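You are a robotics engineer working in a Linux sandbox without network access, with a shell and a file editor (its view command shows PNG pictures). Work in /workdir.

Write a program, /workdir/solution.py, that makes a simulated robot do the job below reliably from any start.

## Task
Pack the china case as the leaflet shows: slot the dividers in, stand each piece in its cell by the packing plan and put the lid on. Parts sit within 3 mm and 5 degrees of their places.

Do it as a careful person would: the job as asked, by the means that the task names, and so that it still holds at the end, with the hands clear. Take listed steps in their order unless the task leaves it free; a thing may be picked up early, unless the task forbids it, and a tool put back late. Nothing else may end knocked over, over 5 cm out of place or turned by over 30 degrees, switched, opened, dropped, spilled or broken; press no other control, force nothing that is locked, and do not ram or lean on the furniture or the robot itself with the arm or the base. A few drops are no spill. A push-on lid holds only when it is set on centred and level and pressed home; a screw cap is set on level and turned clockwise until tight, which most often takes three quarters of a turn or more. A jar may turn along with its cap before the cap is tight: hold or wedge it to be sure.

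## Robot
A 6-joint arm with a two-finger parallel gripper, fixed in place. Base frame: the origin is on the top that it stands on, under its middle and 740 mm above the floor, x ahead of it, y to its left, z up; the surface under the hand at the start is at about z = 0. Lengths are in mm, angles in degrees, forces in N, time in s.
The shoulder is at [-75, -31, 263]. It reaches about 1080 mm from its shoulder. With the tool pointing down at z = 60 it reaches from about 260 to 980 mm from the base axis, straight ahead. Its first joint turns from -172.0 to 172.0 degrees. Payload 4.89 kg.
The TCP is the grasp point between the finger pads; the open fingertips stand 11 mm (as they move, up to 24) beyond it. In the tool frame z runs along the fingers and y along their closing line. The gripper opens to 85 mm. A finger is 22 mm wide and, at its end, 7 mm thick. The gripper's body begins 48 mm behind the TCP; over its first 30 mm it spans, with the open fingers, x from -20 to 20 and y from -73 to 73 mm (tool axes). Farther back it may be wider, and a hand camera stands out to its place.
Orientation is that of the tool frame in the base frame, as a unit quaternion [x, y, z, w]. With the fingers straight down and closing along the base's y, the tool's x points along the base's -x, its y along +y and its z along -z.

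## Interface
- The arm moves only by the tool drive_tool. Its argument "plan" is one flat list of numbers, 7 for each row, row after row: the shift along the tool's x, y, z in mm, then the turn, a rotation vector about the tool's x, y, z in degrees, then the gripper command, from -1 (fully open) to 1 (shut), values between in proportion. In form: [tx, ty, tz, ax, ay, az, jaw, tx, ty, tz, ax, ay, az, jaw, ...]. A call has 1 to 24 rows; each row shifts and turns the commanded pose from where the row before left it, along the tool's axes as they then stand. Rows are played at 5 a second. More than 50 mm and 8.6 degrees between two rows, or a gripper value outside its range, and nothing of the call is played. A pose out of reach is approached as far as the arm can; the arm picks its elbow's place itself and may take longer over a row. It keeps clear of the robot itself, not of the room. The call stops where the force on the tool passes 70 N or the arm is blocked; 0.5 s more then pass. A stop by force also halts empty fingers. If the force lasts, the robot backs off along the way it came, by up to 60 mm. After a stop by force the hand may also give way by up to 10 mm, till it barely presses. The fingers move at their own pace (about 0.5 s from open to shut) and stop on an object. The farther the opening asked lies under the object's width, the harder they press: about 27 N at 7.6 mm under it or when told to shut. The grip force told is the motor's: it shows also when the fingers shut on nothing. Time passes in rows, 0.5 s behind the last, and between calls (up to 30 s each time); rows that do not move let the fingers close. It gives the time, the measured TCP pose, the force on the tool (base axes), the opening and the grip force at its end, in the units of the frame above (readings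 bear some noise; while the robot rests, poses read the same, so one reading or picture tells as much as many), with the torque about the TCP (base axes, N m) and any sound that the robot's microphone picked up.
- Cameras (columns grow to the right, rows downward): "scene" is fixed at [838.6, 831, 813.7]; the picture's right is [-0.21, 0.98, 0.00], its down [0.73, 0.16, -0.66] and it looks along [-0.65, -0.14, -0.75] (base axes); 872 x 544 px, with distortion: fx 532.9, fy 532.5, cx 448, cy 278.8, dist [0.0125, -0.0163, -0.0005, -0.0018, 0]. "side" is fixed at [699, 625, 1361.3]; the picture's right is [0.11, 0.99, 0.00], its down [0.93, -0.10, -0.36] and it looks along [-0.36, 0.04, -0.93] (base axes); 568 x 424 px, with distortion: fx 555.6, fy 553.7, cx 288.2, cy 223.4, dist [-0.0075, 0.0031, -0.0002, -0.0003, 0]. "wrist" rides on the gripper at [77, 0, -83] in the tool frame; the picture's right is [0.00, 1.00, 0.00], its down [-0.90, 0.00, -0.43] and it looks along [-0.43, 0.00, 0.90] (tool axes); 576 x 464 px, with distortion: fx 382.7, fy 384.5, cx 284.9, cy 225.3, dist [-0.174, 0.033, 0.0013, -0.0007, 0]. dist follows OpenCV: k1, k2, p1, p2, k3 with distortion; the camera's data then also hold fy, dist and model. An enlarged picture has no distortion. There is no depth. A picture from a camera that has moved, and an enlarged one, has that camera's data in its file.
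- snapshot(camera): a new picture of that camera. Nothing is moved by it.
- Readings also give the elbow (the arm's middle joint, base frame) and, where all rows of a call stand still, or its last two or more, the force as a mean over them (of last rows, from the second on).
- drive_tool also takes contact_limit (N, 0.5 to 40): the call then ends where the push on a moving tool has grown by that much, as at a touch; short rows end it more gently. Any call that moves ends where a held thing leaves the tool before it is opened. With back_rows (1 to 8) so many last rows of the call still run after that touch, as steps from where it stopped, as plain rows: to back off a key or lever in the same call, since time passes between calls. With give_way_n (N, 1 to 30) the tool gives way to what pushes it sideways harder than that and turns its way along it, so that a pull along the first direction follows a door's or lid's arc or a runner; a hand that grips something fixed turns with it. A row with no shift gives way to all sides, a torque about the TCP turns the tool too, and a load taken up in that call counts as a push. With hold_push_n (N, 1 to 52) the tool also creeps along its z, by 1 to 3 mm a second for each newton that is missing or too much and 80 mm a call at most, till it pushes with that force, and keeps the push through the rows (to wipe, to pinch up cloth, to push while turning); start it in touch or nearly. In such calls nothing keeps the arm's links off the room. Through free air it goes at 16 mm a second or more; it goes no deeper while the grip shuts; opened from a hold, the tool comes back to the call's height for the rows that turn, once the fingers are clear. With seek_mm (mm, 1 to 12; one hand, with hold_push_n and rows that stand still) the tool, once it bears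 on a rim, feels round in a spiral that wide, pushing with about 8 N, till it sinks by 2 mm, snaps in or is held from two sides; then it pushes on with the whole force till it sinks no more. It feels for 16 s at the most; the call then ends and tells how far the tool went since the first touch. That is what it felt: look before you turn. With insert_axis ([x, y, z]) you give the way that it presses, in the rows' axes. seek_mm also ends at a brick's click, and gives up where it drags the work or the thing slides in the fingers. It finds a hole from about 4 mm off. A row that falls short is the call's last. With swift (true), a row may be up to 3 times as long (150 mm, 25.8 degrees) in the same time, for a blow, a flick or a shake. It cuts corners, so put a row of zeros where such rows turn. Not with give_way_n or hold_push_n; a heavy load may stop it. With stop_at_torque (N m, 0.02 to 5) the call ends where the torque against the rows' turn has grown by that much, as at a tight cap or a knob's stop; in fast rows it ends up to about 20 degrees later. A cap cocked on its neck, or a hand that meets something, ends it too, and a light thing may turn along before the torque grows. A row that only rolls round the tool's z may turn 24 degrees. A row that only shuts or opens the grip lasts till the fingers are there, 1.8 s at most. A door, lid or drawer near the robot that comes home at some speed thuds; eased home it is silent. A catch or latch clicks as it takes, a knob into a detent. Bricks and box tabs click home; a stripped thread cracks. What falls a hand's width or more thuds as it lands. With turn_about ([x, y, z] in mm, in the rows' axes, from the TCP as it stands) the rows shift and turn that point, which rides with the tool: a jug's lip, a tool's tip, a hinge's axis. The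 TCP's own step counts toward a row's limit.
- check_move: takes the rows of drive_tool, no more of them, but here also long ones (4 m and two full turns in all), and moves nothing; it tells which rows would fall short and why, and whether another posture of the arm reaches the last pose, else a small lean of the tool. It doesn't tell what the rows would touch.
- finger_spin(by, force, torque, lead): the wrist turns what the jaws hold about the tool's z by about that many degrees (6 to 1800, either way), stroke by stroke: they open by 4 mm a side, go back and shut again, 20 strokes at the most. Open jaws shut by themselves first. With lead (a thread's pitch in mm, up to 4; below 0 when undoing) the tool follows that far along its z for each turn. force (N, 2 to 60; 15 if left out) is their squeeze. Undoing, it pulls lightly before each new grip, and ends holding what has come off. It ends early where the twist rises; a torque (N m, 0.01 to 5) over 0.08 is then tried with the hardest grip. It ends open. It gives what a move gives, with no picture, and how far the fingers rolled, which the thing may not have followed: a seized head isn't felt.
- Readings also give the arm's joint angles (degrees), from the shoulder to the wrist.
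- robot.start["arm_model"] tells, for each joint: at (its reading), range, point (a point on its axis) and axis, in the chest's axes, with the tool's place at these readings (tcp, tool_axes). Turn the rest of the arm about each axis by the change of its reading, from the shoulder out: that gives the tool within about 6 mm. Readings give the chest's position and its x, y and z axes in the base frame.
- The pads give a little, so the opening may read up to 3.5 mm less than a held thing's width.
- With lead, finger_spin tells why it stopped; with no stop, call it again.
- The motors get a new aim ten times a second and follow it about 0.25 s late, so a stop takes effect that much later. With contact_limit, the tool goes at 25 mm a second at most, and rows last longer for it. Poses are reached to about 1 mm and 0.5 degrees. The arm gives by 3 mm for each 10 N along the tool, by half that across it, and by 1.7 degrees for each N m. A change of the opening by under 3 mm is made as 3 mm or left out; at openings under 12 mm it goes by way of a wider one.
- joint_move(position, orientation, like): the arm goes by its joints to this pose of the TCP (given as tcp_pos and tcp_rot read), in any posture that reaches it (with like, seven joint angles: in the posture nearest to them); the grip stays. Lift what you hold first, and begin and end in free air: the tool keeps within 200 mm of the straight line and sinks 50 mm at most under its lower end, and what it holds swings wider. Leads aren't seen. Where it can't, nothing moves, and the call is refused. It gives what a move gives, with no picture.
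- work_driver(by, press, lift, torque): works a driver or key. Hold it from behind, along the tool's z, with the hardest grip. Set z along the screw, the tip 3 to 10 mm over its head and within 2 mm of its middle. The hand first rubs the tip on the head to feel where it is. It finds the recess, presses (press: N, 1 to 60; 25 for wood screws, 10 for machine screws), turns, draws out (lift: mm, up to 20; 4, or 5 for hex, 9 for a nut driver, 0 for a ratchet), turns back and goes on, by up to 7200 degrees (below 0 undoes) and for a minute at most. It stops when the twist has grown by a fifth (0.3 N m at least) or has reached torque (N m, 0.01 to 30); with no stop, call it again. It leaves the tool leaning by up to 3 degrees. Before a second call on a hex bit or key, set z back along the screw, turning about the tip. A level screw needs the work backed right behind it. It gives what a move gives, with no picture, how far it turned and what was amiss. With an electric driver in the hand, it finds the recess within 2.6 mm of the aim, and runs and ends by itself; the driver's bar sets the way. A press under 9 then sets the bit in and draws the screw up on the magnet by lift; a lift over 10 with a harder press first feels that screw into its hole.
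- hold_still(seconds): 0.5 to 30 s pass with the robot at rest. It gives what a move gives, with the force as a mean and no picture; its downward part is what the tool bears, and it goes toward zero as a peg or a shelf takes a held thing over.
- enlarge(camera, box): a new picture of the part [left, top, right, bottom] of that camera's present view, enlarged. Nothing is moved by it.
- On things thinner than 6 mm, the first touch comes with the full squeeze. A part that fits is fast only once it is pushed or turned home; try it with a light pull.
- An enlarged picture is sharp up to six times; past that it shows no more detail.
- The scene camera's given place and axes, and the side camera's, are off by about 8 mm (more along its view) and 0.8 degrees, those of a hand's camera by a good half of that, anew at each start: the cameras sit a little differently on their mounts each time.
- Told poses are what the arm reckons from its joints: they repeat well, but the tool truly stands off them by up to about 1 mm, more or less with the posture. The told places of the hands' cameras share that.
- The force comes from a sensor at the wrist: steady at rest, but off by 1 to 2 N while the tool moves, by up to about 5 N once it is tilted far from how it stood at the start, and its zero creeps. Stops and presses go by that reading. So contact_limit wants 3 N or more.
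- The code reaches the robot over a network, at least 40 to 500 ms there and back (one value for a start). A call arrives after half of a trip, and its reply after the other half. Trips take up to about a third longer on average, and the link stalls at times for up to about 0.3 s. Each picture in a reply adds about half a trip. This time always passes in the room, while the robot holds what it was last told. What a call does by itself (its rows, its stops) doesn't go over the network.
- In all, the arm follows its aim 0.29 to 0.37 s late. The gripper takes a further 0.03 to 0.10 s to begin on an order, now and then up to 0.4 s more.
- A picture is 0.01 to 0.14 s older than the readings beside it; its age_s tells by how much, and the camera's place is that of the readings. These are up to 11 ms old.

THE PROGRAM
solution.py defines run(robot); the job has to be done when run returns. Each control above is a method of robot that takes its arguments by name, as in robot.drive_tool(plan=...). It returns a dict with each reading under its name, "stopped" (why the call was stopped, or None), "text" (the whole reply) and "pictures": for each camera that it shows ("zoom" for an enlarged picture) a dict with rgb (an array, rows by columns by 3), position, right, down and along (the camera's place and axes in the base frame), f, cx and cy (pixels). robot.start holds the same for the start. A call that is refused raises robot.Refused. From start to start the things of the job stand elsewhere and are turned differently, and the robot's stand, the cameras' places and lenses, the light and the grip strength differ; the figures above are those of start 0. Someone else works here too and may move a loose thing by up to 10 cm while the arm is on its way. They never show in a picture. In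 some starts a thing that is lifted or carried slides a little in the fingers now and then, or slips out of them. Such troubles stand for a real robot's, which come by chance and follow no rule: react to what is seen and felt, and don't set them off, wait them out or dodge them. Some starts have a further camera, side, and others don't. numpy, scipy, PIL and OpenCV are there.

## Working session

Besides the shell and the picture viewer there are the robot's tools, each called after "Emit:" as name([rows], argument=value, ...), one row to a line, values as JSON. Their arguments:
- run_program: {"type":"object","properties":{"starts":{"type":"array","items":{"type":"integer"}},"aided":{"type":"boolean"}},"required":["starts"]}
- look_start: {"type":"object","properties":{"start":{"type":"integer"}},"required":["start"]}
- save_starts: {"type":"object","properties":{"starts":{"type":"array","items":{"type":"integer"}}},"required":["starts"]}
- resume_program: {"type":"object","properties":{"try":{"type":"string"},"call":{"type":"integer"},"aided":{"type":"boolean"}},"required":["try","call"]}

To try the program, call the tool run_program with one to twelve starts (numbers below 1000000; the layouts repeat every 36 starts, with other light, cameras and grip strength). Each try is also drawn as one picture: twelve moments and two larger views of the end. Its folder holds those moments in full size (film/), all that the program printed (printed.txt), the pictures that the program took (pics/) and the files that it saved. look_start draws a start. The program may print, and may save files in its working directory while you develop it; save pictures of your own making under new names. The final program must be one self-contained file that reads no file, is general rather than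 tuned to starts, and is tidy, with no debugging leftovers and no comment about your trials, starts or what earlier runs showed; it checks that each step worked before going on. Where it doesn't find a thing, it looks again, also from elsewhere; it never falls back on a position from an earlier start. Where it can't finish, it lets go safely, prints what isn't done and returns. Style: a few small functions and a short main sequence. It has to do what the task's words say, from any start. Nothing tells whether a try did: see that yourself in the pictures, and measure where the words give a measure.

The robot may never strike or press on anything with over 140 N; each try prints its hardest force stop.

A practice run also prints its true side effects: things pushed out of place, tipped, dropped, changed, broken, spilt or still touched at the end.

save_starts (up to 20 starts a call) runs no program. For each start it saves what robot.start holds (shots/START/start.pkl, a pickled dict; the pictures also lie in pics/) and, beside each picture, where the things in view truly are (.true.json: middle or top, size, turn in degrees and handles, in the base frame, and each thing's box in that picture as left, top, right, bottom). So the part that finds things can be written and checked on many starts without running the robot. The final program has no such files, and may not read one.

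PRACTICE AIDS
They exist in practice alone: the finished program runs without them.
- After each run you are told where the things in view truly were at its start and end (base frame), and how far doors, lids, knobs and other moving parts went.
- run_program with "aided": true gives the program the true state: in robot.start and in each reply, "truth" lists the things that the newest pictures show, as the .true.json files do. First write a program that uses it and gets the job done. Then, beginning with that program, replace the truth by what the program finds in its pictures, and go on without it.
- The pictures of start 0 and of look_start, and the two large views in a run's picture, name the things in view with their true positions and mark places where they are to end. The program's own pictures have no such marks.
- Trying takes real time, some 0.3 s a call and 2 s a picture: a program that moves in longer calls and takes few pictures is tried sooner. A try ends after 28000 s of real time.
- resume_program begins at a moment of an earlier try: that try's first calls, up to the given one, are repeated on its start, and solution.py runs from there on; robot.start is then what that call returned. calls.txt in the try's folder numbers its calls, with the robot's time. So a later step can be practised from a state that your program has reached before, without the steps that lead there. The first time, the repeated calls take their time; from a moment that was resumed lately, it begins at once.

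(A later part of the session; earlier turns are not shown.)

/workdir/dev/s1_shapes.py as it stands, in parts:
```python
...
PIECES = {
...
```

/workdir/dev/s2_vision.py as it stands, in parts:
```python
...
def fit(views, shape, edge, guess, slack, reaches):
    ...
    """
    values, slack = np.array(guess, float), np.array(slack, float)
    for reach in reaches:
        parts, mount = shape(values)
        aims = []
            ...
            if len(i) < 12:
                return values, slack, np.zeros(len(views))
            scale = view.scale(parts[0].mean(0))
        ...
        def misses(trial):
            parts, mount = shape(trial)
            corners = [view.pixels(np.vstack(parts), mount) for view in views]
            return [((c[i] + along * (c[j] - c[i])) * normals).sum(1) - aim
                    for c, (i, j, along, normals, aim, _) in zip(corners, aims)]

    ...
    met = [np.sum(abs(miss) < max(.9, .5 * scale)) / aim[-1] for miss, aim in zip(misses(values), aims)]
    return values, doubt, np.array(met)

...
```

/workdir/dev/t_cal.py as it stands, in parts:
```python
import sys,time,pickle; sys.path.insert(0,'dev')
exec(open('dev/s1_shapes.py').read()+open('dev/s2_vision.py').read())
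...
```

View /workdir/v/a.jpg

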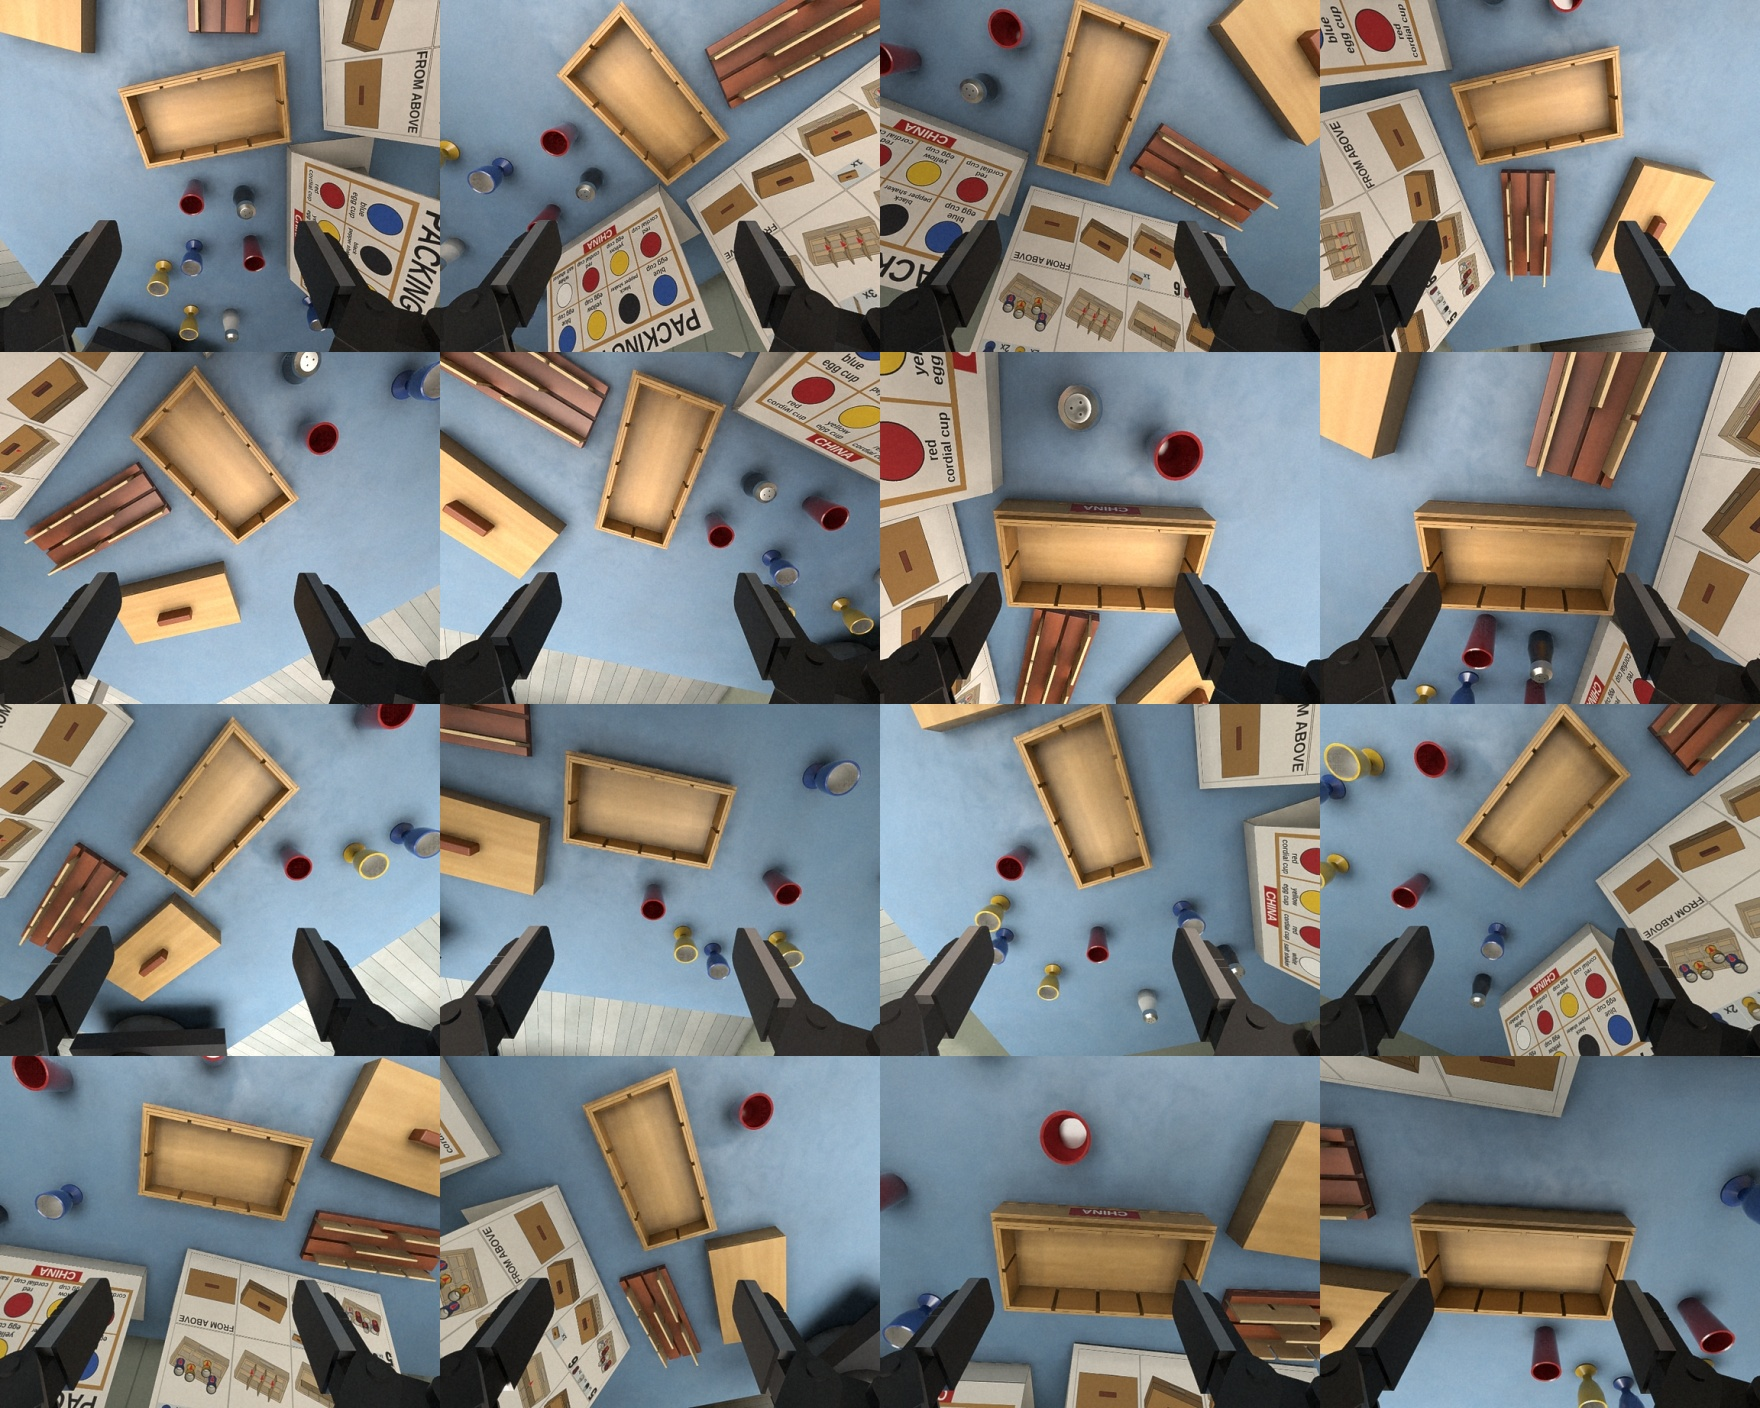

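```bash
cd /workdir; python3 - <<'EOF'
p='dev/s2_vision.py'; s=open(p).read()
s+='''

def roundness(view, marks, grid):
    """At each point of the grid, how well the edges follow these circles about it (up to 1)."""
    step, total = grid[1, 0, 0] - grid[0, 0, 0], 0
    for radius, height in marks:
        plane = view.sample(view.rgb, grid + [0, 0, height])
        gy, gx = (cv2.Sobel(plane, -1, *order) / 8 for order in ((1, 0), (0, 1)))
        strength = (gx ** 2 + gy ** 2).sum(2) + 12
        ticks = np.arange(-int(radius / step) - 2, int(radius / step) + 3)
        spots = ticks[:, None] + 1j * ticks
        ring = np.exp(-(abs(spots) - radius / step) ** 2)
        ring = ring / ring.sum() * np.exp(2j * np.angle(spots))
        total += (cv2.filter2D((gx ** 2 - gy ** 2).sum(2) / strength, -1, ring.real)
                  + cv2.filter2D(2 * (gx * gy).sum(2) / strength, -1, ring.imag))
    return total / len(marks)


def colouring(view, kind, foot):
    """How well the colours of something round that stands at foot suit this kind of piece (up to 1)."""
    towards = view.frame()[0] - foot
    front = spin('z', np.degrees(np.arctan2(towards[1], towards[0])))
    flank = rings((21, 20), (21, 30), (19, 38)) if PIECES[kind].parts is SHAKER else rings((21.3, 61.5), (21.5, 52))
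    flank = flank[(flank[:, 0] > 12) | (flank[:, 2] > 60)] @ front.T + foot
    mouth = rings((6, 62), (14, 62)) + foot
    if kind == 'red':
        return view.share('red', np.vstack([flank, mouth]))
    if kind in ('yellow', 'blue'):
        return min(2 * view.share(kind, flank), view.share('white', mouth) + view.share('dark', mouth))
    plain = 1 - 2 * sum(view.share(c, np.vstack([flank, rings((21, 61)) + foot])) for c in ('blue', 'yellow', 'red'))
    body, near = view.sample(view.rgb, flank), view.sample(view.rgb, rings((45, 0), (60, 0)) + foot)
    pale = np.clip(.5 + 1.5 * np.log((np.median(body[..., 0]) + 8) / (np.median(near[..., 0]) + 8) * 1.05), 0, 1)
    return min(plain, pale if kind == 'white' else 1 - pale)


def spot_pieces(view, centre, span, level=0, step=1.6):
    """The upright pieces that a view shows round centre, the surest first, as (score, kind, place)."""
    grid, found = ground(centre, span, step, level), []
    shown = view.inside(view.pixels(grid + [0, 0, 62]), 10)
    for marks in dict.fromkeys(piece.marks for piece in PIECES.values()):
        score = roundness(view, marks, grid) * shown
        for i, j in np.argwhere((score > .25) & (score == cv2.dilate(score, np.ones((9, 9))))):
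            suits, kind = max((colouring(view, kind, grid[i, j]), kind) for kind in PIECES if PIECES[kind].marks == marks)
            if suits > .45:
                found.append((score[i, j] + .3 * suits, kind, grid[i, j, :2]))
    kept = []
    for piece in sorted(found, key=lambda piece: -piece[0]):
        if all(apart(piece[2], other[2]) > 36 for other in kept):
            kept.append(piece)
    return kept


def refine_piece(view, kind, spot, level=0):
    """Where a piece stands exactly, and the share of its outline that was met."""
    spot, _, met = fit([view], lambda p: ([part + [*p, level] for part in PIECES[kind].parts], None), None,
                       spot, (5, 5), (2, 1.2, .8))
    return spot, met[0]
'''
s=s.replace('''    values, slack = np.array(guess, float), np.array(slack, float)
''','''    guess, slack = np.append(guess, 0.), np.append(slack, .05)  # the last value: edges seem shifted by the blur
    values = guess
''').replace("parts, mount = shape(values)","parts, mount = shape(values[:-1])").replace("parts, mount = shape(trial)","parts, mount = shape(trial[:-1])").replace("* normals).sum(1) - aim\n","* normals).sum(1) + trial[-1] - aim\n").replace("return values, slack, np.zeros","return values[:-1], slack[:-1], np.zeros").replace("return values, doubt, np.array(met)","return values[:-1], doubt[:-1], np.array(met)")
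open(p,'w').write(s)
EOF
cat > dev/t_pieces.py <<'EOF'
import sys,time,pickle,glob; sys.path.insert(0,'dev')
exec(open('dev/s1_shapes.py').read()+open('dev/s2_vision.py').read())
np.set_printoptions(precision=1,suppress=True,linewidth=150)
D=pickle.load(open('dev/scenes.pkl','rb'))
for f in sorted(glob.glob(sys.argv[1]+'/log.pkl')):
    s=int(f.split('start')[1].split('/')[0]); L=pickle.load(open(f,'rb'))
    T=[t for t in L['pics'][0]['truth'] if 'cup' in t['name'] or 'shaker' in t['name']]
    T={tuple(t['centre'][:2]):t['name'] for p in L['pics'] for t in p['truth'] if 'cup' in t['name'] or 'shaker' in t['name']}
    res={k:[] for k in T}; false=[]; t0=time.time()
    for n,p in enumerate(L['pics']):
        v=View(p['pic'],L['mount'])
        for sc,k,xy in spot_pieces(v,L['case'],620):
            c=min(T,key=lambda c:apart(c,xy)); q,met=refine_piece(v,k,xy)
            if apart(c,xy)<12: res[c].append(f"{'h' if n>7 else ''}{k[0]}{sc*100:.0f}/{met*100:.0f}/{apart(q,c):.1f}")
            else: false.append((n,k,int(sc*100),int(met*100),int(apart(c,xy))))
    print('start',s,round((time.time()-t0)/len(L['pics']),1))
    for c in T: print('  ',T[c][:4],' '.join(res[c][:8]))
    print('  false',false)
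EOF
python3 dev/t_pieces.py 'runs/008*'
```

```text
start 1 1.0
   egg  b116/94/1.3 b111/94/1.2 b99/93/0.8 b99/88/1.1 b108/93/1.0 b99/75/3.0 b113/98/0.9 hb118/85/1.1
   egg  b112/92/2.3 b100/90/2.9 b109/83/2.0 b48/55/4.1 hb114/85/0.1 hb104/83/4.3 hb119/90/2.1
   egg  y123/95/0.3 y118/85/1.2 y111/89/1.9 y118/93/0.8 y91/81/1.1 hy65/35/3.2 hy124/90/0.3 hy123/94/1.7
   egg  y118/92/1.1 y114/84/1.7 y112/89/2.2 y118/87/0.8 y110/93/4.7 y87/90/1.0 hy124/90/0.6 hy123/89/0.5
   cord r121/82/1.7 r122/74/1.7 r120/81/1.4 r121/78/1.3 r112/79/0.9 r112/92/1.7 r120/75/4.5 hr112/76/0.5
   cord r105/85/5.3 hr92/89/1.6 hr97/84/4.2 hr119/94/1.0
   salt w97/75/1.9 w92/85/2.9 hd88/72/2.6 hd101/66/2.1 hd102/86/0.1
   pepp d111/89/1.3 d103/76/2.9 d113/80/1.3 hd109/78/1.2 hd111/79/0.6
  false [(0, 'white', 79, 25, 49), (0, 'white', 72, 40, 151), (0, 'white', 67, 15, 52), (0, 'white', 62, 17, 554), (0, 'white', 61, 24, 351), (0, 'white', 59, 20, 271), (0, 'white', 58, 17, 481), (0, 'white', 57, 28, 496), (0, 'white', 57, 25, 115), (0, 'white', 57, 18, 297), (0, 'white', 55, 22, 231), (0, 'dark', 55, 23, 284), (0, 'white', 55, 20, 534), (0, 'dark', 55, 15, 138), (0, 'white', 54, 10, 106), (0, 'white', 54, 33, 201), (0, 'white', 54, 15, 65), (0, 'white', 53, 22, 134), (0, 'white', 53, 27, 134), (0, 'white', 51, 20, 570), (0, 'white', 49, 36, 234), (0, 'white', 47, 22, 181), (0, 'white', 46, 22, 125), (0, 'white', 46, 31, 286), (0, 'white', 46, 24, 267), (0, 'white', 46, 23, 319), (0, 'white', 45, 22, 166), (0, 'white', 45, 12, 36), (0, 'white', 45, 20, 405), (0, 'dark', 45, 18, 463), (0, 'white', 45, 25, 674), (0, 'white', 44, 28, 240), (0, 'white', 44, 20, 351), (0, 'white', 43, 16, 404), (0, 'white', 43, 10, 286), (0, 'dark', 43, 34, 419), (0, 'white', 42, 18, 261), (0, 'white', 41, 19, 473), (0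, 'white', 41, 31, 338), (1, 'white', 74, 31, 56), (1, 'white', 65, 18, 40), (1, 'white', 62, 19, 442), (1, 'white', 62, 29, 44), (1, 'red', 62, 47, 40), (1, 'white', 60, 12, 199), (1, 'white', 60, 30, 150), (1, 'white', 59, 27, 529), (1, 'white', 57, 18, 302), (1, 'dark', 57, 20, 287), (1, 'white', 56, 16, 429), (1, 'white', 56, 25, 493), (1, 'white', 56, 46, 127), (1, 'white', 56, 23, 48), (1, 'white', 52, 21, 135), (1, 'white', 52, 21, 231), (1, 'white', 52, 7, 263), (1, 'dark', 51, 23, 44), (1, 'white', 51, 31, 205), (1, 'white', 50, 24, 87), (1, 'white', 47, 8, 340), (1, 'white', 47, 20, 455), (1, 'white', 47, 10, 366), (1, 'white', 45, 21, 175), (1, 'white', 45, 22, 250), (1, 'white', 43, 17, 43), (1, 'dark', 43, 20, 273), (1, 'white', 41, 26, 187), (2, 'white', 73, 27, 94), (2, 'white', 64, 28, 48), (2, 'white', 64, 24, 60), (2, 'white', 61, 23, 130), (2, 'white', 59, 27, 43), (2, 'white', 58, 18, 68), (2, 'white', 56, 25, 135), (2, 'white', 56, 22, 228), (2, 'white', 55, 35, 160), (2, 'white', 55, 20, 188), (2, 'white', 55, 21, 105), (2, 'white', 55, 18, 146), (2, 'white', 54, 38, 152), (2, 'white', 54, 24, 166), (2, 'dark', 54, 11, 227), (2, 'white', 51, 33, 38), (2, 'dark', 50, 28, 44), (2, 'dark', 49, 15, 103), (2, 'white', 49, 17, 211), (2, 'white', 47, 18, 171), (2, 'white', 47, 18, 137), (2, 'white', 45, 22, 166), (2, 'white', 44, 31, 116), (2, 'white', 43, 20, 135), (2, 'white', 43, 20, 244), (2, 'white', 43, 18, 127), (3, 'white', 69, 24, 57), (3, 'red', 68, 33, 225), (3, 'red', 65, 19, 67), (3, 'white', 62, 32, 114), (3, 'white', 61, 15, 58), (3, 'white', 61, 18, 261), (3, 'white', 60, 19, 230), (3, 'white', 60, 12, 198), (3, 'white', 59, 14, 190), (3, 'white', 59, 25, 84), (3, 'white', 59, 21, 146), (3, 'white', 58, 24, 39), (3, 'white', 58, 34, 149), (3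, 'white', 57, 31, 139), (3, 'white', 56, 34, 148), (3, 'dark', 54, 25, 146), (3, 'white', 54, 28, 164), (3, 'white', 53, 33, 281), (3, 'red', 53, 35, 244), (3, 'white', 53, 21, 63), (3, 'white', 52, 51, 177), (3, 'white', 52, 6, 285), (3, 'white', 51, 14, 170), (3, 'white', 50, 30, 139), (3, 'white', 50, 32, 217), (3, 'white', 49, 33, 52), (3, 'red', 49, 51, 214), (3, 'white', 49, 22, 137), (3, 'white', 49, 23, 251), (3, 'white', 48, 36, 256), (3, 'white', 48, 31, 121), (3, 'white', 47, 23, 126), (3, 'white', 47, 18, 157), (3, 'white', 47, 14, 52), (3, 'white', 46, 19, 48), (3, 'white', 46, 23, 197), (3, 'white', 45, 43, 337), (3, 'dark', 43, 29, 94), (3, 'white', 42, 28, 379), (3, 'white', 42, 18, 331), (3, 'white', 41, 19, 227), (4, 'white', 69, 24, 42), (4, 'white', 66, 30, 168), (4, 'white', 65, 36, 278), (4, 'white', 65, 21, 137), (4, 'white', 63, 17, 359), (4, 'white', 61, 28, 394), (4, 'white', 60, 30, 304), (4, 'white', 60, 34, 292), (4, 'red', 59, 30, 217), (4, 'white', 58, 31, 160), (4, 'white', 58, 31, 112), (4, 'white', 58, 18, 140), (4, 'white', 57, 24, 243), (4, 'white', 57, 22, 361), (4, 'dark', 57, 14, 259), (4, 'white', 56, 28, 272), (4, 'white', 56, 35, 147), (4, 'white', 55, 28, 226), (4, 'dark', 54, 22, 77), (4, 'dark', 54, 27, 61), (4, 'white', 51, 49, 192), (4, 'white', 51, 23, 47), (4, 'white', 50, 25, 157), (4, 'white', 48, 36, 389), (4, 'white', 48, 21, 116), (4, 'white', 48, 42, 181), (4, 'dark', 47, 20, 105), (4, 'white', 47, 17, 254), (4, 'dark', 47, 25, 288), (4, 'white', 47, 19, 185), (4, 'white', 46, 21, 162), (4, 'white', 46, 13, 48), (4, 'white', 46, 15, 169), (4, 'white', 45, 11, 357), (4, 'white', 45, 26, 465), (4, 'dark', 45, 22, 193), (4, 'white', 45, 24, 276), (4, 'dark', 44, 26, 140), (4, 'dark', 43, 25, 293), (4, 'dark', 43, 26, 200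), (4, 'white', 43, 15, 37), (4, 'dark', 42, 36, 376), (4, 'white', 42, 30, 453), (4, 'dark', 41, 27, 397), (5, 'white', 70, 13, 351), (5, 'white', 60, 26, 154), (5, 'white', 60, 14, 277), (5, 'white', 60, 24, 446), (5, 'white', 59, 27, 270), (5, 'white', 59, 12, 230), (5, 'white', 59, 42, 402), (5, 'white', 58, 28, 160), (5, 'white', 58, 27, 391), (5, 'white', 58, 23, 514), (5, 'white', 57, 28, 349), (5, 'white', 57, 26, 237), (5, 'white', 57, 32, 259), (5, 'white', 57, 22, 234), (5, 'white', 56, 28, 301), (5, 'white', 56, 16, 228), (5, 'white', 56, 17, 33), (5, 'dark', 55, 26, 115), (5, 'white', 55, 46, 406), (5, 'white', 55, 23, 67), (5, 'dark', 54, 19, 274), (5, 'white', 53, 28, 114), (5, 'dark', 52, 19, 71), (5, 'dark', 49, 28, 372), (5, 'white', 48, 38, 198), (5, 'white', 47, 29, 104), (5, 'dark', 47, 26, 295), (5, 'white', 46, 23, 269), (5, 'white', 45, 7, 597), (5, 'white', 44, 13, 263), (5, 'dark', 43, 27, 395), (5, 'dark', 42, 25, 327), (5, 'white', 42, 24, 157), (5, 'dark', 41, 25, 90), (5, 'white', 41, 21, 442), (5, 'dark', 41, 29, 280), (6, 'white', 64, 21, 293), (6, 'white', 62, 21, 149), (6, 'white', 59, 21, 115), (6, 'white', 58, 17, 151), (6, 'dark', 58, 15, 193), (6, 'white', 55, 31, 79), (6, 'white', 55, 3, 85), (6, 'white', 55, 32, 199), (6, 'white', 53, 12, 244), (6, 'white', 53, 13, 43), (6, 'white', 52, 23, 262), (6, 'dark', 52, 12, 295), (6, 'dark', 52, 18, 20), (6, 'white', 51, 17, 138), (6, 'white', 50, 26, 82), (6, 'dark', 50, 13, 260), (6, 'white', 50, 19, 169), (6, 'white', 48, 10, 67), (6, 'dark', 48, 24, 120), (6, 'white', 46, 20, 56), (6, 'white', 42, 1, 228), (6, 'white', 42, 13, 95), (7, 'dark', 79, 42, 82), (7, 'dark', 71, 31, 127), (7, 'white', 67, 18, 51), (7, 'dark', 67, 31, 144), (7, 'white', 63, 24, 98), (7, 'white', 63, 20, 187),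 (7, 'white', 62, 21, 126), (7, 'white', 61, 24, 151), (7, 'white', 60, 14, 322), (7, 'white', 57, 19, 84), (7, 'white', 57, 21, 67), (7, 'dark', 56, 11, 283), (7, 'white', 56, 19, 74), (7, 'white', 55, 14, 88), (7, 'dark', 54, 13, 263), (7, 'white', 54, 23, 103), (7, 'white', 53, 15, 153), (7, 'white', 53, 17, 66), (7, 'white', 53, 22, 261), (7, 'white', 51, 5, 60), (7, 'white', 50, 10, 140), (7, 'dark', 49, 17, 38), (7, 'white', 48, 8, 316), (7, 'white', 48, 15, 334), (7, 'white', 47, 10, 207), (7, 'white', 47, 18, 114), (7, 'white', 45, 27, 272), (7, 'dark', 43, 28, 48), (7, 'dark', 42, 9, 136), (8, 'white', 69, 20, 67), (8, 'white', 68, 13, 226), (8, 'dark', 67, 35, 127), (8, 'white', 64, 12, 38), (8, 'white', 59, 22, 158), (8, 'dark', 59, 27, 141), (8, 'white', 58, 19, 160), (8, 'dark', 57, 22, 103), (8, 'dark', 56, 25, 85), (8, 'white', 56, 18, 109), (8, 'white', 56, 26, 152), (8, 'dark', 55, 15, 188), (8, 'dark', 55, 28, 118), (8, 'white', 53, 21, 79), (8, 'white', 50, 16, 100), (8, 'white', 50, 26, 73), (8, 'white', 50, 12, 52), (8, 'white', 48, 12, 90), (9, 'white', 70, 18, 75), (9, 'dark', 68, 20, 71), (9, 'white', 62, 8, 66), (9, 'white', 55, 10, 128), (9, 'white', 48, 12, 83), (9, 'white', 47, 6, 102), (9, 'white', 45, 13, 43), (9, 'white', 43, 8, 96), (9, 'dark', 41, 2, 287), (10, 'white', 70, 20, 65), (10, 'white', 67, 15, 70), (10, 'white', 66, 13, 47), (10, 'white', 64, 16, 71), (10, 'white', 62, 9, 51), (10, 'white', 60, 23, 92), (10, 'white', 59, 18, 58), (10, 'dark', 58, 19, 107), (10, 'white', 56, 19, 129), (10, 'dark', 56, 12, 35), (10, 'dark', 55, 12, 18), (10, 'dark', 54, 15, 89), (10, 'dark', 51, 28, 108), (10, 'white', 49, 9, 71), (10, 'white', 49, 9, 193), (10, 'white', 48, 9, 102), (10, 'dark', 46, 30, 33), (10, 'white', 45, 9, 145), (10, 'white',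 44, 30, 56), (11, 'white', 83, 23, 56), (11, 'dark', 80, 43, 13), (11, 'white', 64, 24, 172), (11, 'white', 64, 27, 163), (11, 'white', 61, 22, 168), (11, 'white', 59, 13, 79), (11, 'white', 58, 8, 41), (11, 'white', 58, 18, 64), (11, 'white', 57, 14, 86), (11, 'dark', 56, 9, 37), (11, 'white', 55, 25, 102), (11, 'dark', 55, 30, 125), (11, 'white', 54, 17, 41), (11, 'white', 54, 9, 170), (11, 'white', 53, 15, 68), (11, 'white', 51, 1, 98), (11, 'dark', 51, 22, 111), (11, 'dark', 50, 20, 70), (11, 'dark', 45, 22, 93), (12, 'dark', 70, 24, 39), (12, 'white', 59, 13, 54), (12, 'white', 56, 13, 161), (12, 'dark', 55, 11, 302), (12, 'white', 54, 19, 241), (12, 'white', 50, 12, 288), (12, 'white', 48, 12, 176), (13, 'dark', 66, 19, 161), (13, 'dark', 64, 18, 141), (13, 'white', 61, 29, 188), (13, 'dark', 59, 18, 35), (13, 'dark', 58, 15, 82), (13, 'white', 58, 21, 168), (13, 'red', 56, 38, 216), (13, 'white', 51, 11, 90), (13, 'dark', 50, 16, 39), (13, 'dark', 47, 15, 150), (13, 'dark', 45, 18, 34), (13, 'white', 44, 2, 269), (13, 'dark', 42, 32, 218), (14, 'white', 89, 18, 54), (14, 'white', 72, 16, 61), (14, 'white', 65, 21, 86), (14, 'white', 58, 15, 46), (14, 'white', 57, 14, 30), (14, 'dark', 54, 16, 218), (14, 'white', 52, 11, 317), (14, 'white', 50, 18, 109), (14, 'white', 45, 17, 196), (14, 'white', 42, 9, 147), (15, 'dark', 55, 14, 317), (15, 'white', 49, 16, 343), (15, 'white', 49, 14, 282), (15, 'white', 48, 12, 287), (15, 'white', 46, 5, 57), (15, 'white', 45, 22, 141), (15, 'white', 45, 7, 70), (15, 'white', 43, 4, 203), (15, 'white', 42, 24, 150)]
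start 12 1.0
   egg  d79/35/8.0 b119/95/0.7 b117/97/1.1 b115/92/1.0 b118/97/0.8 b101/81/1.7 b120/99/1.0 hb119/88/0.6
   egg  b93/73/0.5 b103/78/2.5 b103/87/2.1 hd41/21/9.3 hb121/91/0.5 hb111/92/0.9
   egg  y124/94/0.4 y113/93/0.8 y113/92/1.5 y116/88/0.7 y59/52/3.0 y114/87/3.1 hy121/84/0.6 hy124/91/1.0
   egg  y118/92/3.8 d49/34/9.9 hy120/88/0.4 hy124/95/2.4 hy124/90/0.8
   cord r124/87/1.0 r124/69/1.4 r124/70/1.9 r125/84/0.9 r124/85/1.8 hr122/91/2.8 hr116/93/0.7 hr102/81/2.1
   cord r122/80/1.0 r116/78/2.0 r121/84/0.8 hr104/74/1.3 hr125/79/1.2 hr124/80/2.0 hr114/87/0.7 hr112/87/1.3
   salt w84/87/2.7 hw99/73/2.1 hw80/76/0.9 hw108/71/0.6
   pepp d114/76/2.4 d105/86/3.4 d55/43/2.6 d110/83/1.7 d73/71/3.1 d104/73/2.8 hd94/70/4.1 hd113/74/0.1
  false [(0, 'white', 76, 24, 37), (0, 'white', 73, 15, 57), (0, 'white', 68, 28, 40), (0, 'white', 68, 37, 390), (0, 'white', 65, 18, 299), (0, 'white', 63, 23, 461), (0, 'white', 61, 49, 103), (0, 'white', 61, 18, 336), (0, 'dark', 60, 30, 731), (0, 'white', 59, 44, 546), (0, 'white', 58, 22, 559), (0, 'white', 57, 22, 589), (0, 'white', 57, 12, 264), (0, 'white', 56, 15, 169), (0, 'dark', 56, 23, 368), (0, 'white', 56, 29, 337), (0, 'dark', 55, 24, 339), (0, 'white', 55, 16, 574), (0, 'white', 52, 28, 222), (0, 'white', 51, 26, 291), (0, 'dark', 50, 17, 240), (0, 'dark', 50, 33, 530), (0, 'white', 50, 23, 505), (0, 'white', 49, 33, 368), (0, 'white', 48, 24, 264), (0, 'dark', 47, 31, 583), (0, 'white', 47, 23, 456), (0, 'white', 46, 20, 363), (0, 'white', 44, 42, 500), (0, 'white', 42, 20, 561), (0, 'white', 42, 23, 512), (1, 'white', 78, 36, 51), (1, 'white', 71, 35, 46), (1, 'white', 67, 15, 53), (1, 'dark', 66, 19, 46), (1, 'white', 63, 27, 154), (1, 'white', 63, 31, 361), (1, 'white', 60, 30, 67), (1, 'white', 59, 33, 423), (1, 'white',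 58, 29, 565), (1, 'dark', 57, 18, 371), (1, 'white', 57, 23, 46), (1, 'white', 56, 29, 346), (1, 'white', 55, 32, 382), (1, 'white', 55, 6, 457), (1, 'white', 55, 29, 179), (1, 'white', 54, 22, 553), (1, 'white', 53, 42, 106), (1, 'white', 52, 24, 429), (1, 'white', 52, 16, 474), (1, 'dark', 51, 20, 438), (1, 'dark', 51, 16, 452), (1, 'white', 49, 14, 467), (1, 'white', 48, 26, 449), (1, 'white', 48, 19, 36), (1, 'white', 47, 21, 373), (1, 'white', 45, 10, 234), (1, 'white', 44, 6, 518), (1, 'white', 44, 13, 326), (1, 'white', 43, 15, 157), (1, 'white', 42, 25, 252), (2, 'white', 71, 32, 48), (2, 'red', 70, 32, 139), (2, 'white', 65, 31, 45), (2, 'white', 64, 26, 102), (2, 'white', 62, 22, 110), (2, 'white', 60, 29, 36), (2, 'white', 60, 31, 142), (2, 'white', 60, 21, 53), (2, 'white', 59, 38, 162), (2, 'white', 59, 24, 46), (2, 'white', 58, 34, 69), (2, 'dark', 56, 29, 79), (2, 'white', 55, 36, 88), (2, 'white', 55, 40, 184), (2, 'white', 53, 29, 236), (2, 'white', 53, 47, 113), (2, 'white', 52, 7, 166), (2, 'white', 52, 21, 234), (2, 'white', 52, 40, 124), (2, 'white', 52, 31, 108), (2, 'white', 51, 26, 50), (2, 'white', 51, 36, 234), (2, 'white', 48, 20, 191), (2, 'white', 48, 44, 93), (2, 'white', 47, 49, 192), (2, 'white', 47, 42, 210), (2, 'white', 46, 13, 233), (2, 'dark', 45, 22, 257), (2, 'dark', 44, 28, 282), (2, 'white', 42, 18, 174), (3, 'red', 79, 51, 150), (3, 'white', 75, 27, 37), (3, 'white', 75, 41, 48), (3, 'white', 66, 31, 36), (3, 'white', 64, 31, 289), (3, 'white', 63, 40, 362), (3, 'red', 63, 42, 164), (3, 'white', 62, 30, 45), (3, 'white', 62, 36, 400), (3, 'white', 60, 20, 99), (3, 'white', 60, 47, 217), (3, 'white', 60, 31, 301), (3, 'dark', 59, 15, 366), (3, 'white', 59, 30, 65), (3, 'white', 59, 32, 414), (3, 'white', 59, 26, 35), (3, 'white',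 58, 56, 448), (3, 'white', 58, 33, 82), (3, 'white', 57, 39, 96), (3, 'white', 57, 45, 143), (3, 'white', 57, 35, 335), (3, 'white', 57, 24, 342), (3, 'white', 56, 38, 91), (3, 'dark', 56, 32, 61), (3, 'white', 56, 16, 51), (3, 'dark', 55, 13, 393), (3, 'white', 55, 18, 344), (3, 'white', 55, 28, 346), (3, 'white', 54, 26, 95), (3, 'white', 53, 11, 160), (3, 'dark', 53, 34, 57), (3, 'white', 52, 36, 242), (3, 'dark', 52, 28, 401), (3, 'white', 50, 19, 52), (3, 'dark', 50, 36, 428), (3, 'white', 50, 32, 194), (3, 'white', 50, 40, 204), (3, 'white', 49, 17, 401), (3, 'dark', 48, 29, 251), (3, 'white', 48, 38, 510), (3, 'white', 48, 25, 136), (3, 'white', 47, 16, 145), (3, 'dark', 47, 14, 144), (3, 'white', 46, 0, 262), (3, 'white', 46, 38, 188), (3, 'dark', 45, 27, 359), (3, 'white', 45, 21, 311), (3, 'dark', 44, 26, 187), (3, 'white', 44, 37, 233), (3, 'white', 42, 25, 260), (4, 'red', 83, 33, 148), (4, 'white', 75, 30, 31), (4, 'white', 67, 27, 43), (4, 'dark', 66, 30, 82), (4, 'white', 65, 38, 453), (4, 'white', 63, 36, 244), (4, 'white', 63, 17, 342), (4, 'dark', 63, 15, 373), (4, 'white', 61, 58, 423), (4, 'dark', 60, 29, 372), (4, 'dark', 59, 36, 58), (4, 'dark', 58, 43, 484), (4, 'white', 58, 28, 399), (4, 'dark', 58, 34, 385), (4, 'white', 58, 22, 338), (4, 'white', 58, 40, 94), (4, 'white', 58, 24, 303), (4, 'white', 57, 36, 552), (4, 'white', 56, 33, 149), (4, 'dark', 55, 45, 508), (4, 'white', 55, 32, 544), (4, 'dark', 55, 47, 504), (4, 'white', 55, 29, 338), (4, 'white', 55, 42, 108), (4, 'white', 55, 41, 468), (4, 'white', 55, 43, 91), (4, 'dark', 54, 28, 244), (4, 'white', 54, 39, 422), (4, 'white', 53, 24, 382), (4, 'white', 51, 23, 303), (4, 'white', 51, 25, 169), (4, 'white', 50, 24, 204), (4, 'white', 50, 21, 367), (4, 'dark', 50, 18, 461), (4, 'white',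 49, 25, 627), (4, 'white', 49, 39, 445), (4, 'white', 48, 36, 259), (4, 'white', 48, 50, 222), (4, 'dark', 47, 43, 668), (4, 'white', 47, 38, 336), (4, 'dark', 46, 26, 269), (4, 'dark', 46, 34, 375), (4, 'white', 46, 34, 199), (4, 'white', 46, 30, 245), (4, 'dark', 44, 31, 178), (4, 'white', 44, 27, 493), (4, 'white', 44, 27, 614), (4, 'white', 43, 26, 46), (4, 'white', 42, 24, 532), (4, 'white', 42, 22, 515), (4, 'white', 42, 33, 556), (4, 'white', 41, 34, 222), (4, 'dark', 41, 42, 475), (4, 'dark', 40, 34, 381), (4, 'dark', 40, 26, 658), (5, 'white', 68, 25, 88), (5, 'white', 64, 25, 244), (5, 'white', 63, 33, 307), (5, 'white', 63, 19, 594), (5, 'white', 59, 41, 466), (5, 'white', 59, 28, 204), (5, 'white', 59, 38, 150), (5, 'white', 58, 33, 578), (5, 'white', 58, 22, 455), (5, 'white', 57, 24, 306), (5, 'white', 56, 34, 467), (5, 'white', 55, 33, 332), (5, 'white', 55, 18, 542), (5, 'white', 55, 16, 47), (5, 'white', 55, 26, 163), (5, 'white', 55, 45, 542), (5, 'dark', 54, 28, 239), (5, 'white', 54, 17, 243), (5, 'white', 54, 25, 593), (5, 'dark', 53, 28, 469), (5, 'dark', 52, 25, 765), (5, 'white', 51, 10, 339), (5, 'white', 50, 25, 367), (5, 'white', 50, 39, 385), (5, 'white', 49, 28, 289), (5, 'dark', 49, 52, 504), (5, 'white', 48, 12, 62), (5, 'white', 48, 22, 432), (5, 'white', 48, 32, 219), (5, 'dark', 46, 10, 435), (5, 'white', 46, 21, 269), (5, 'white', 45, 19, 446), (5, 'white', 45, 50, 539), (5, 'dark', 44, 25, 296), (5, 'dark', 43, 26, 491), (5, 'dark', 43, 30, 181), (5, 'white', 43, 34, 379), (5, 'dark', 42, 29, 402), (5, 'white', 42, 17, 553), (5, 'white', 42, 26, 552), (6, 'red', 69, 30, 42), (6, 'white', 63, 23, 134), (6, 'white', 61, 23, 359), (6, 'white', 60, 24, 116), (6, 'dark', 59, 41, 189), (6, 'dark', 59, 10, 26), (6, 'white', 58, 20, 146), (6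, 'white', 58, 11, 84), (6, 'white', 57, 22, 70), (6, 'white', 56, 27, 69), (6, 'white', 55, 18, 210), (6, 'white', 54, 17, 133), (6, 'white', 53, 9, 188), (6, 'dark', 51, 31, 44), (6, 'red', 50, 22, 30), (6, 'white', 50, 18, 38), (6, 'white', 48, 26, 65), (6, 'white', 46, 17, 212), (6, 'white', 45, 17, 39), (6, 'dark', 43, 15, 259), (6, 'white', 43, 9, 229), (6, 'dark', 43, 19, 221), (6, 'dark', 41, 9, 304), (7, 'white', 76, 18, 50), (7, 'dark', 66, 42, 101), (7, 'white', 60, 25, 182), (7, 'dark', 56, 27, 147), (7, 'dark', 56, 12, 95), (7, 'dark', 56, 29, 291), (7, 'white', 55, 11, 133), (7, 'dark', 55, 12, 311), (7, 'white', 55, 10, 133), (7, 'white', 54, 23, 209), (7, 'white', 52, 21, 188), (7, 'white', 48, 7, 139), (7, 'white', 47, 13, 34), (7, 'white', 47, 9, 125), (7, 'dark', 44, 14, 214), (7, 'white', 43, 9, 51), (8, 'white', 78, 21, 59), (8, 'white', 76, 17, 49), (8, 'white', 69, 31, 79), (8, 'white', 68, 18, 42), (8, 'white', 65, 17, 74), (8, 'white', 59, 22, 150), (8, 'dark', 55, 30, 121), (8, 'white', 52, 14, 130), (8, 'white', 49, 18, 127), (8, 'white', 49, 19, 186), (8, 'white', 47, 10, 209), (8, 'white', 44, 17, 182), (9, 'white', 76, 19, 43), (9, 'white', 59, 21, 128), (9, 'white', 58, 8, 72), (9, 'white', 52, 10, 54), (9, 'white', 51, 13, 92), (9, 'white', 51, 17, 117), (9, 'white', 50, 7, 74), (9, 'dark', 45, 16, 28), (9, 'white', 44, 3, 219), (9, 'dark', 43, 14, 115), (9, 'white', 42, 0, 268), (10, 'red', 76, 31, 131), (10, 'white', 69, 21, 38), (10, 'white', 69, 20, 35), (10, 'dark', 64, 26, 86), (10, 'dark', 63, 22, 55), (10, 'dark', 59, 16, 68), (10, 'white', 59, 9, 72), (10, 'white', 58, 14, 216), (10, 'dark', 56, 19, 58), (10, 'white', 56, 28, 88), (10, 'white', 55, 24, 91), (10, 'dark', 54, 3, 268), (10, 'white', 52, 16, 147), (10, 'white', 50, 36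, 95), (10, 'white', 49, 15, 157), (10, 'white', 49, 12, 62), (10, 'dark', 48, 16, 61), (10, 'white', 47, 15, 142), (10, 'white', 45, 15, 210), (10, 'white', 42, 3, 214), (10, 'white', 40, 28, 129), (12, 'white', 90, 21, 59), (12, 'white', 77, 26, 39), (12, 'white', 58, 8, 150), (12, 'white', 55, 18, 173), (12, 'dark', 55, 20, 94), (12, 'white', 49, 15, 239), (12, 'white', 45, 16, 147), (12, 'white', 44, 15, 71), (13, 'white', 80, 26, 39), (13, 'dark', 68, 13, 82), (13, 'dark', 60, 24, 56), (13, 'white', 60, 7, 59), (13, 'white', 58, 19, 80), (13, 'white', 55, 18, 45), (13, 'white', 54, 19, 109), (13, 'dark', 50, 30, 143), (13, 'white', 50, 7, 49), (13, 'white', 48, 15, 73), (13, 'white', 42, 2, 100), (13, 'white', 40, 16, 39), (14, 'white', 81, 25, 48), (14, 'red', 74, 28, 141), (14, 'dark', 68, 19, 60), (14, 'red', 65, 35, 116), (14, 'white', 62, 9, 74), (14, 'white', 61, 14, 36), (14, 'dark', 60, 22, 88), (14, 'white', 56, 16, 77), (14, 'white', 56, 11, 38), (14, 'white', 55, 30, 129), (14, 'white', 54, 11, 67), (14, 'dark', 49, 10, 27), (14, 'white', 49, 16, 254), (14, 'white', 48, 34, 211), (14, 'white', 48, 29, 95), (14, 'white', 48, 19, 55), (14, 'white', 48, 20, 162), (14, 'white', 43, 20, 223), (14, 'white', 42, 3, 197), (15, 'white', 72, 21, 140), (15, 'white', 68, 18, 42), (15, 'white', 47, 21, 264), (15, 'white', 44, 8, 209)]
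< truncated lines 21-40 >
...59, 31, 434), (1, 'white', 58, 44, 508), (1, 'dark', 57, 22, 333), (1, 'dark', 57, 19, 220), (1, 'dark', 56, 25, 84), (1, 'white', 56, 31, 158), (1, 'white', 55, 25, 368), (1, 'white', 54, 29, 312), (1, 'white', 54, 11, 335), (1, 'white', 53, 20, 293), (1, 'white', 52, 13, 465), (1, 'white', 50, 8, 183), (1, 'white', 48, 32, 175), (1, 'white', 47, 23, 293), (1, 'white', 46, 10, 438), (1, 'white', 46, 19, 224), (1, 'white', 45, 20, 174), (1, 'white', 44, 20, 439), (1, 'white', 42, 25, 181), (1, 'white', 42, 7, 350), (2, 'white', 76, 33, 53), (2, 'dark', 70, 20, 42), (2, 'white', 66, 31, 134), (2, 'white', 64, 31, 220), (2, 'dark', 63, 32, 214), (2, 'white', 63, 42, 94), (2, 'white', 62, 29, 203), (2, 'white', 62, 32, 60), (2, 'white', 61, 25, 53), (2, 'white', 61, 38, 239), (2, 'white', 60, 46, 186), (2, 'dark', 60, 33, 44), (2, 'white', 60, 42, 167), (2, 'white', 60, 25, 299), (2, 'white', 58, 26, 197), (2, 'white', 58, 28, 62), (2, 'white', 58, 33, 73), (2, 'white', 57, 15, 132), (2, 'dark', 57, 10, 243), (2, 'white', 56, 52, 134), (2, 'white', 56, 25, 70), (2, 'white', 54, 31, 148), (2, 'white', 50, 22, 213), (2, 'white', 50, 23, 76), (2, 'white', 49, 34, 124), (2, 'white', 48, 40, 174), (2, 'white', 47, 15, 102), (2, 'white', 47, 16, 191), (2, 'white', 47, 28, 46), (2, 'white', 47, 23, 261), (2, 'dark', 45, 23, 255), (2, 'white', 45, 21, 318), (2, 'white', 45, 11, 199), (2, 'white', 43, 13, 176), (2, 'white', 42, 18, 155), (2, 'dark', 41, 21, 175), (3, 'red', 77, 39, 235), (3, 'white', 77, 32, 47), (3, 'white', 72, 32, 286), (3, 'dark', 69, 38, 41), (3, 'white', 69, 27, 439), (3, 'white', 66, 64, 398), (3, 'red', 64, 36, 171), (3, 'white', 63, 26, 64), (3, 'white', 63, 28, 363), (3, 'white', 62, 47, 483), (3, 'white', 62, 41, 404), (3, 'white',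 60, 34, 129), (3, 'white', 60, 13, 388), (3, 'white', 60, 14, 47), (3, 'dark', 60, 39, 415), (3, 'dark', 59, 18, 430), (3, 'white', 59, 31, 394), (3, 'white', 58, 43, 463), (3, 'white', 58, 22, 319), (3, 'white', 58, 16, 372), (3, 'white', 57, 52, 353), (3, 'white', 57, 59, 184), (3, 'white', 57, 23, 67), (3, 'white', 56, 17, 50), (3, 'white', 56, 48, 109), (3, 'dark', 55, 8, 451), (3, 'white', 55, 31, 199), (3, 'white', 54, 31, 122), (3, 'white', 54, 39, 181), (3, 'white', 54, 46, 132), (3, 'white', 53, 25, 67), (3, 'white', 52, 36, 330), (3, 'white', 52, 28, 365), (3, 'white', 52, 35, 100), (3, 'dark', 51, 25, 327), (3, 'white', 50, 19, 556), (3, 'white', 50, 34, 169), (3, 'white', 50, 39, 210), (3, 'dark', 49, 27, 316), (3, 'white', 48, 15, 296), (3, 'white', 47, 35, 198), (3, 'white', 47, 37, 153), (3, 'white', 47, 39, 240), (3, 'white', 47, 33, 169), (3, 'dark', 46, 25, 213), (3, 'white', 46, 18, 454), (3, 'dark', 46, 29, 249), (3, 'white', 46, 25, 52), (3, 'dark', 46, 29, 408), (3, 'white', 46, 6, 74), (3, 'dark', 44, 35, 289), (3, 'dark', 44, 22, 600), (3, 'white', 44, 20, 156), (3, 'white', 43, 36, 248), (3, 'dark', 43, 33, 428), (3, 'white', 43, 42, 275), (3, 'dark', 43, 43, 285), (3, 'white', 43, 14, 120), (3, 'white', 42, 41, 254), (3, 'white', 41, 18, 370), (4, 'red', 71, 46, 179), (4, 'white', 70, 40, 200), (4, 'red', 69, 36, 160), (4, 'white', 64, 31, 267), (4, 'white', 62, 40, 624), (4, 'dark', 61, 52, 432), (4, 'white', 61, 31, 480), (4, 'white', 61, 27, 366), (4, 'white', 61, 30, 197), (4, 'white', 60, 20, 275), (4, 'white', 60, 19, 586), (4, 'white', 60, 22, 422), (4, 'white', 60, 23, 386), (4, 'white', 60, 39, 126), (4, 'dark', 59, 24, 435), (4, 'white', 59, 29, 296), (4, 'dark', 59, 48, 462), (4, 'white', 59, 12, 84), (4, 'white', 58, 52, 527), (4, 'white',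 57, 44, 519), (4, 'dark', 57, 17, 211), (4, 'dark', 57, 33, 328), (4, 'white', 56, 33, 540), (4, 'white', 56, 37, 434), (4, 'white', 56, 23, 622), (4, 'dark', 56, 18, 208), (4, 'white', 56, 31, 307), (4, 'white', 55, 21, 35), (4, 'white', 55, 36, 132), (4, 'white', 55, 27, 307), (4, 'white', 54, 40, 25), (4, 'dark', 54, 39, 555), (4, 'white', 54, 15, 121), (4, 'white', 53, 20, 177), (4, 'dark', 53, 22, 247), (4, 'dark', 53, 27, 319), (4, 'dark', 53, 44, 564), (4, 'white', 53, 33, 466), (4, 'white', 53, 28, 361), (4, 'dark', 52, 30, 401), (4, 'white', 52, 22, 341), (4, 'dark', 52, 33, 309), (4, 'white', 51, 37, 171), (4, 'white', 50, 18, 291), (4, 'white', 50, 41, 171), (4, 'white', 49, 17, 51), (4, 'white', 49, 30, 284), (4, 'white', 49, 23, 265), (4, 'white', 47, 23, 167), (4, 'white', 47, 31, 218), (4, 'white', 47, 18, 392), (4, 'white', 47, 29, 489), (4, 'dark', 46, 46, 625), (4, 'dark', 46, 17, 178), (4, 'white', 45, 40, 434), (4, 'white', 45, 32, 590), (4, 'white', 45, 15, 340), (4, 'dark', 45, 9, 400), (4, 'white', 45, 28, 332), (4, 'white', 44, 8, 62), (4, 'dark', 44, 36, 247), (4, 'white', 43, 18, 553), (4, 'white', 43, 33, 499), (4, 'white', 42, 33, 231), (4, 'white', 41, 30, 434), (4, 'dark', 41, 41, 521), (5, 'dark', 66, 40, 431), (5, 'white', 65, 21, 193), (5, 'white', 63, 31, 366), (5, 'dark', 62, 37, 197), (5, 'white', 62, 36, 524), (5, 'white', 61, 24, 381), (5, 'white', 60, 26, 300), (5, 'white', 60, 25, 470), (5, 'white', 59, 31, 128), (5, 'white', 59, 31, 265), (5, 'white', 59, 25, 418), (5, 'white', 59, 40, 442), (5, 'white', 58, 38, 227), (5, 'white', 58, 46, 466), (5, 'dark', 58, 17, 437), (5, 'white', 57, 36, 320), (5, 'white', 57, 35, 387), (5, 'white', 55, 32, 650), (5, 'dark', 55, 16, 212), (5, 'dark', 52, 41, 467), (5, 'white', 52, 22, 580), (5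, 'white', 52, 34, 347), (5, 'dark', 51, 15, 153), (5, 'dark', 51, 28, 498), (5, 'white', 50, 31, 167), (5, 'dark', 49, 25, 303), (5, 'white', 49, 17, 610), (5, 'dark', 48, 31, 495), (5, 'dark', 47, 28, 238), (5, 'dark', 47, 21, 736), (5, 'white', 47, 37, 383), (5, 'white', 45, 20, 332), (5, 'white', 45, 32, 439), (5, 'white', 44, 22, 361), (5, 'white', 44, 18, 676), (5, 'white', 43, 33, 562), (5, 'white', 43, 14, 612), (5, 'white', 42, 22, 730), (5, 'white', 41, 16, 164), (5, 'white', 40, 50, 517), (6, 'white', 64, 7, 291), (6, 'white', 62, 13, 60), (6, 'white', 61, 16, 203), (6, 'white', 58, 7, 260), (6, 'dark', 57, 14, 210), (6, 'white', 56, 19, 178), (6, 'dark', 55, 12, 220), (6, 'white', 55, 22, 360), (6, 'white', 54, 17, 181), (6, 'white', 54, 20, 88), (6, 'white', 53, 30, 113), (6, 'dark', 52, 34, 443), (6, 'dark', 52, 14, 331), (6, 'white', 51, 13, 183), (6, 'white', 50, 27, 371), (6, 'white', 49, 22, 159), (6, 'white', 48, 32, 165), (6, 'white', 48, 32, 279), (6, 'white', 48, 23, 293), (6, 'dark', 47, 24, 338), (6, 'white', 45, 22, 143), (6, 'white', 44, 11, 180), (6, 'dark', 42, 21, 303), (6, 'white', 41, 8, 51), (7, 'dark', 82, 36, 79), (7, 'white', 71, 27, 83), (7, 'dark', 67, 37, 160), (7, 'white', 66, 13, 287), (7, 'white', 65, 21, 58), (7, 'dark', 64, 30, 240), (7, 'white', 63, 24, 123), (7, 'white', 62, 23, 343), (7, 'white', 62, 31, 56), (7, 'white', 62, 22, 159), (7, 'white', 61, 25, 81), (7, 'white', 60, 15, 159), (7, 'white', 57, 17, 282), (7, 'white', 56, 20, 195), (7, 'dark', 56, 10, 282), (7, 'white', 56, 12, 257), (7, 'white', 53, 23, 132), (7, 'dark', 52, 25, 243), (7, 'white', 49, 19, 373), (7, 'white', 46, 12, 299), (7, 'white', 43, 22, 162), (7, 'dark', 42, 18, 71), (8, 'white', 84, 25, 36), (8, 'white', 77, 24, 73), (8, 'white', 75, 38, 101),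 (8, 'white', 62, 30, 58), (8, 'white', 61, 22, 90), (8, 'white', 59, 23, 147), (8, 'dark', 58, 25, 138), (8, 'dark', 58, 18, 162), (8, 'white', 54, 30, 16), (8, 'white', 52, 19, 83), (8, 'white', 51, 6, 75), (8, 'dark', 51, 17, 93), (8, 'white', 50, 7, 96), (8, 'white', 46, 24, 52), (8, 'dark', 46, 20, 32), (8, 'white', 43, 21, 77), (8, 'white', 42, 15, 79), (9, 'white', 67, 9, 53), (9, 'dark', 62, 16, 237), (9, 'white', 56, 28, 311), (9, 'white', 49, 11, 222), (9, 'white', 47, 25, 205), (10, 'white', 85, 21, 59), (10, 'dark', 74, 25, 54), (10, 'dark', 56, 8, 192), (10, 'white', 56, 18, 224), (11, 'white', 66, 13, 49), (11, 'dark', 60, 19, 188), (11, 'white', 60, 27, 351), (11, 'dark', 55, 19, 255), (11, 'white', 49, 17, 283), (11, 'white', 48, 15, 279), (11, 'white', 45, 17, 250), (11, 'white', 45, 12, 202), (12, 'white', 80, 23, 59), (12, 'white', 73, 21, 69), (12, 'white', 69, 16, 72), (12, 'dark', 63, 17, 158), (12, 'white', 58, 20, 134), (12, 'dark', 55, 29, 128), (12, 'white', 51, 17, 72), (12, 'dark', 50, 14, 35), (12, 'white', 50, 8, 98), (12, 'white', 50, 11, 55), (12, 'white', 47, 7, 220), (13, 'white', 82, 22, 50), (13, 'white', 76, 19, 46), (13, 'white', 66, 20, 162), (13, 'white', 58, 10, 54), (13, 'dark', 58, 14, 72), (13, 'white', 53, 19, 118), (13, 'white', 50, 11, 167), (13, 'white', 50, 12, 152), (13, 'white', 46, 22, 334), (13, 'white', 45, 15, 281), (14, 'white', 79, 15, 55), (14, 'dark', 62, 17, 20), (14, 'white', 53, 6, 126), (14, 'white', 47, 3, 216), (14, 'white', 44, 1, 259), (14, 'white', 42, 0, 121), (15, 'red', 71, 26, 170), (15, 'dark', 67, 19, 119), (15, 'white', 66, 14, 38), (15, 'white', 57, 5, 70), (15, 'dark', 56, 25, 132), (15, 'dark', 55, 19, 65), (15, 'dark', 54, 8, 76), (15, 'white', 54, 28, 132), (15, 'white', 53, 20, 174), (15, 'white',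 49, 23, 201), (15, 'white', 49, 32, 256), (15, 'white', 48, 16, 190), (15, 'white', 45, 1, 219)]
```

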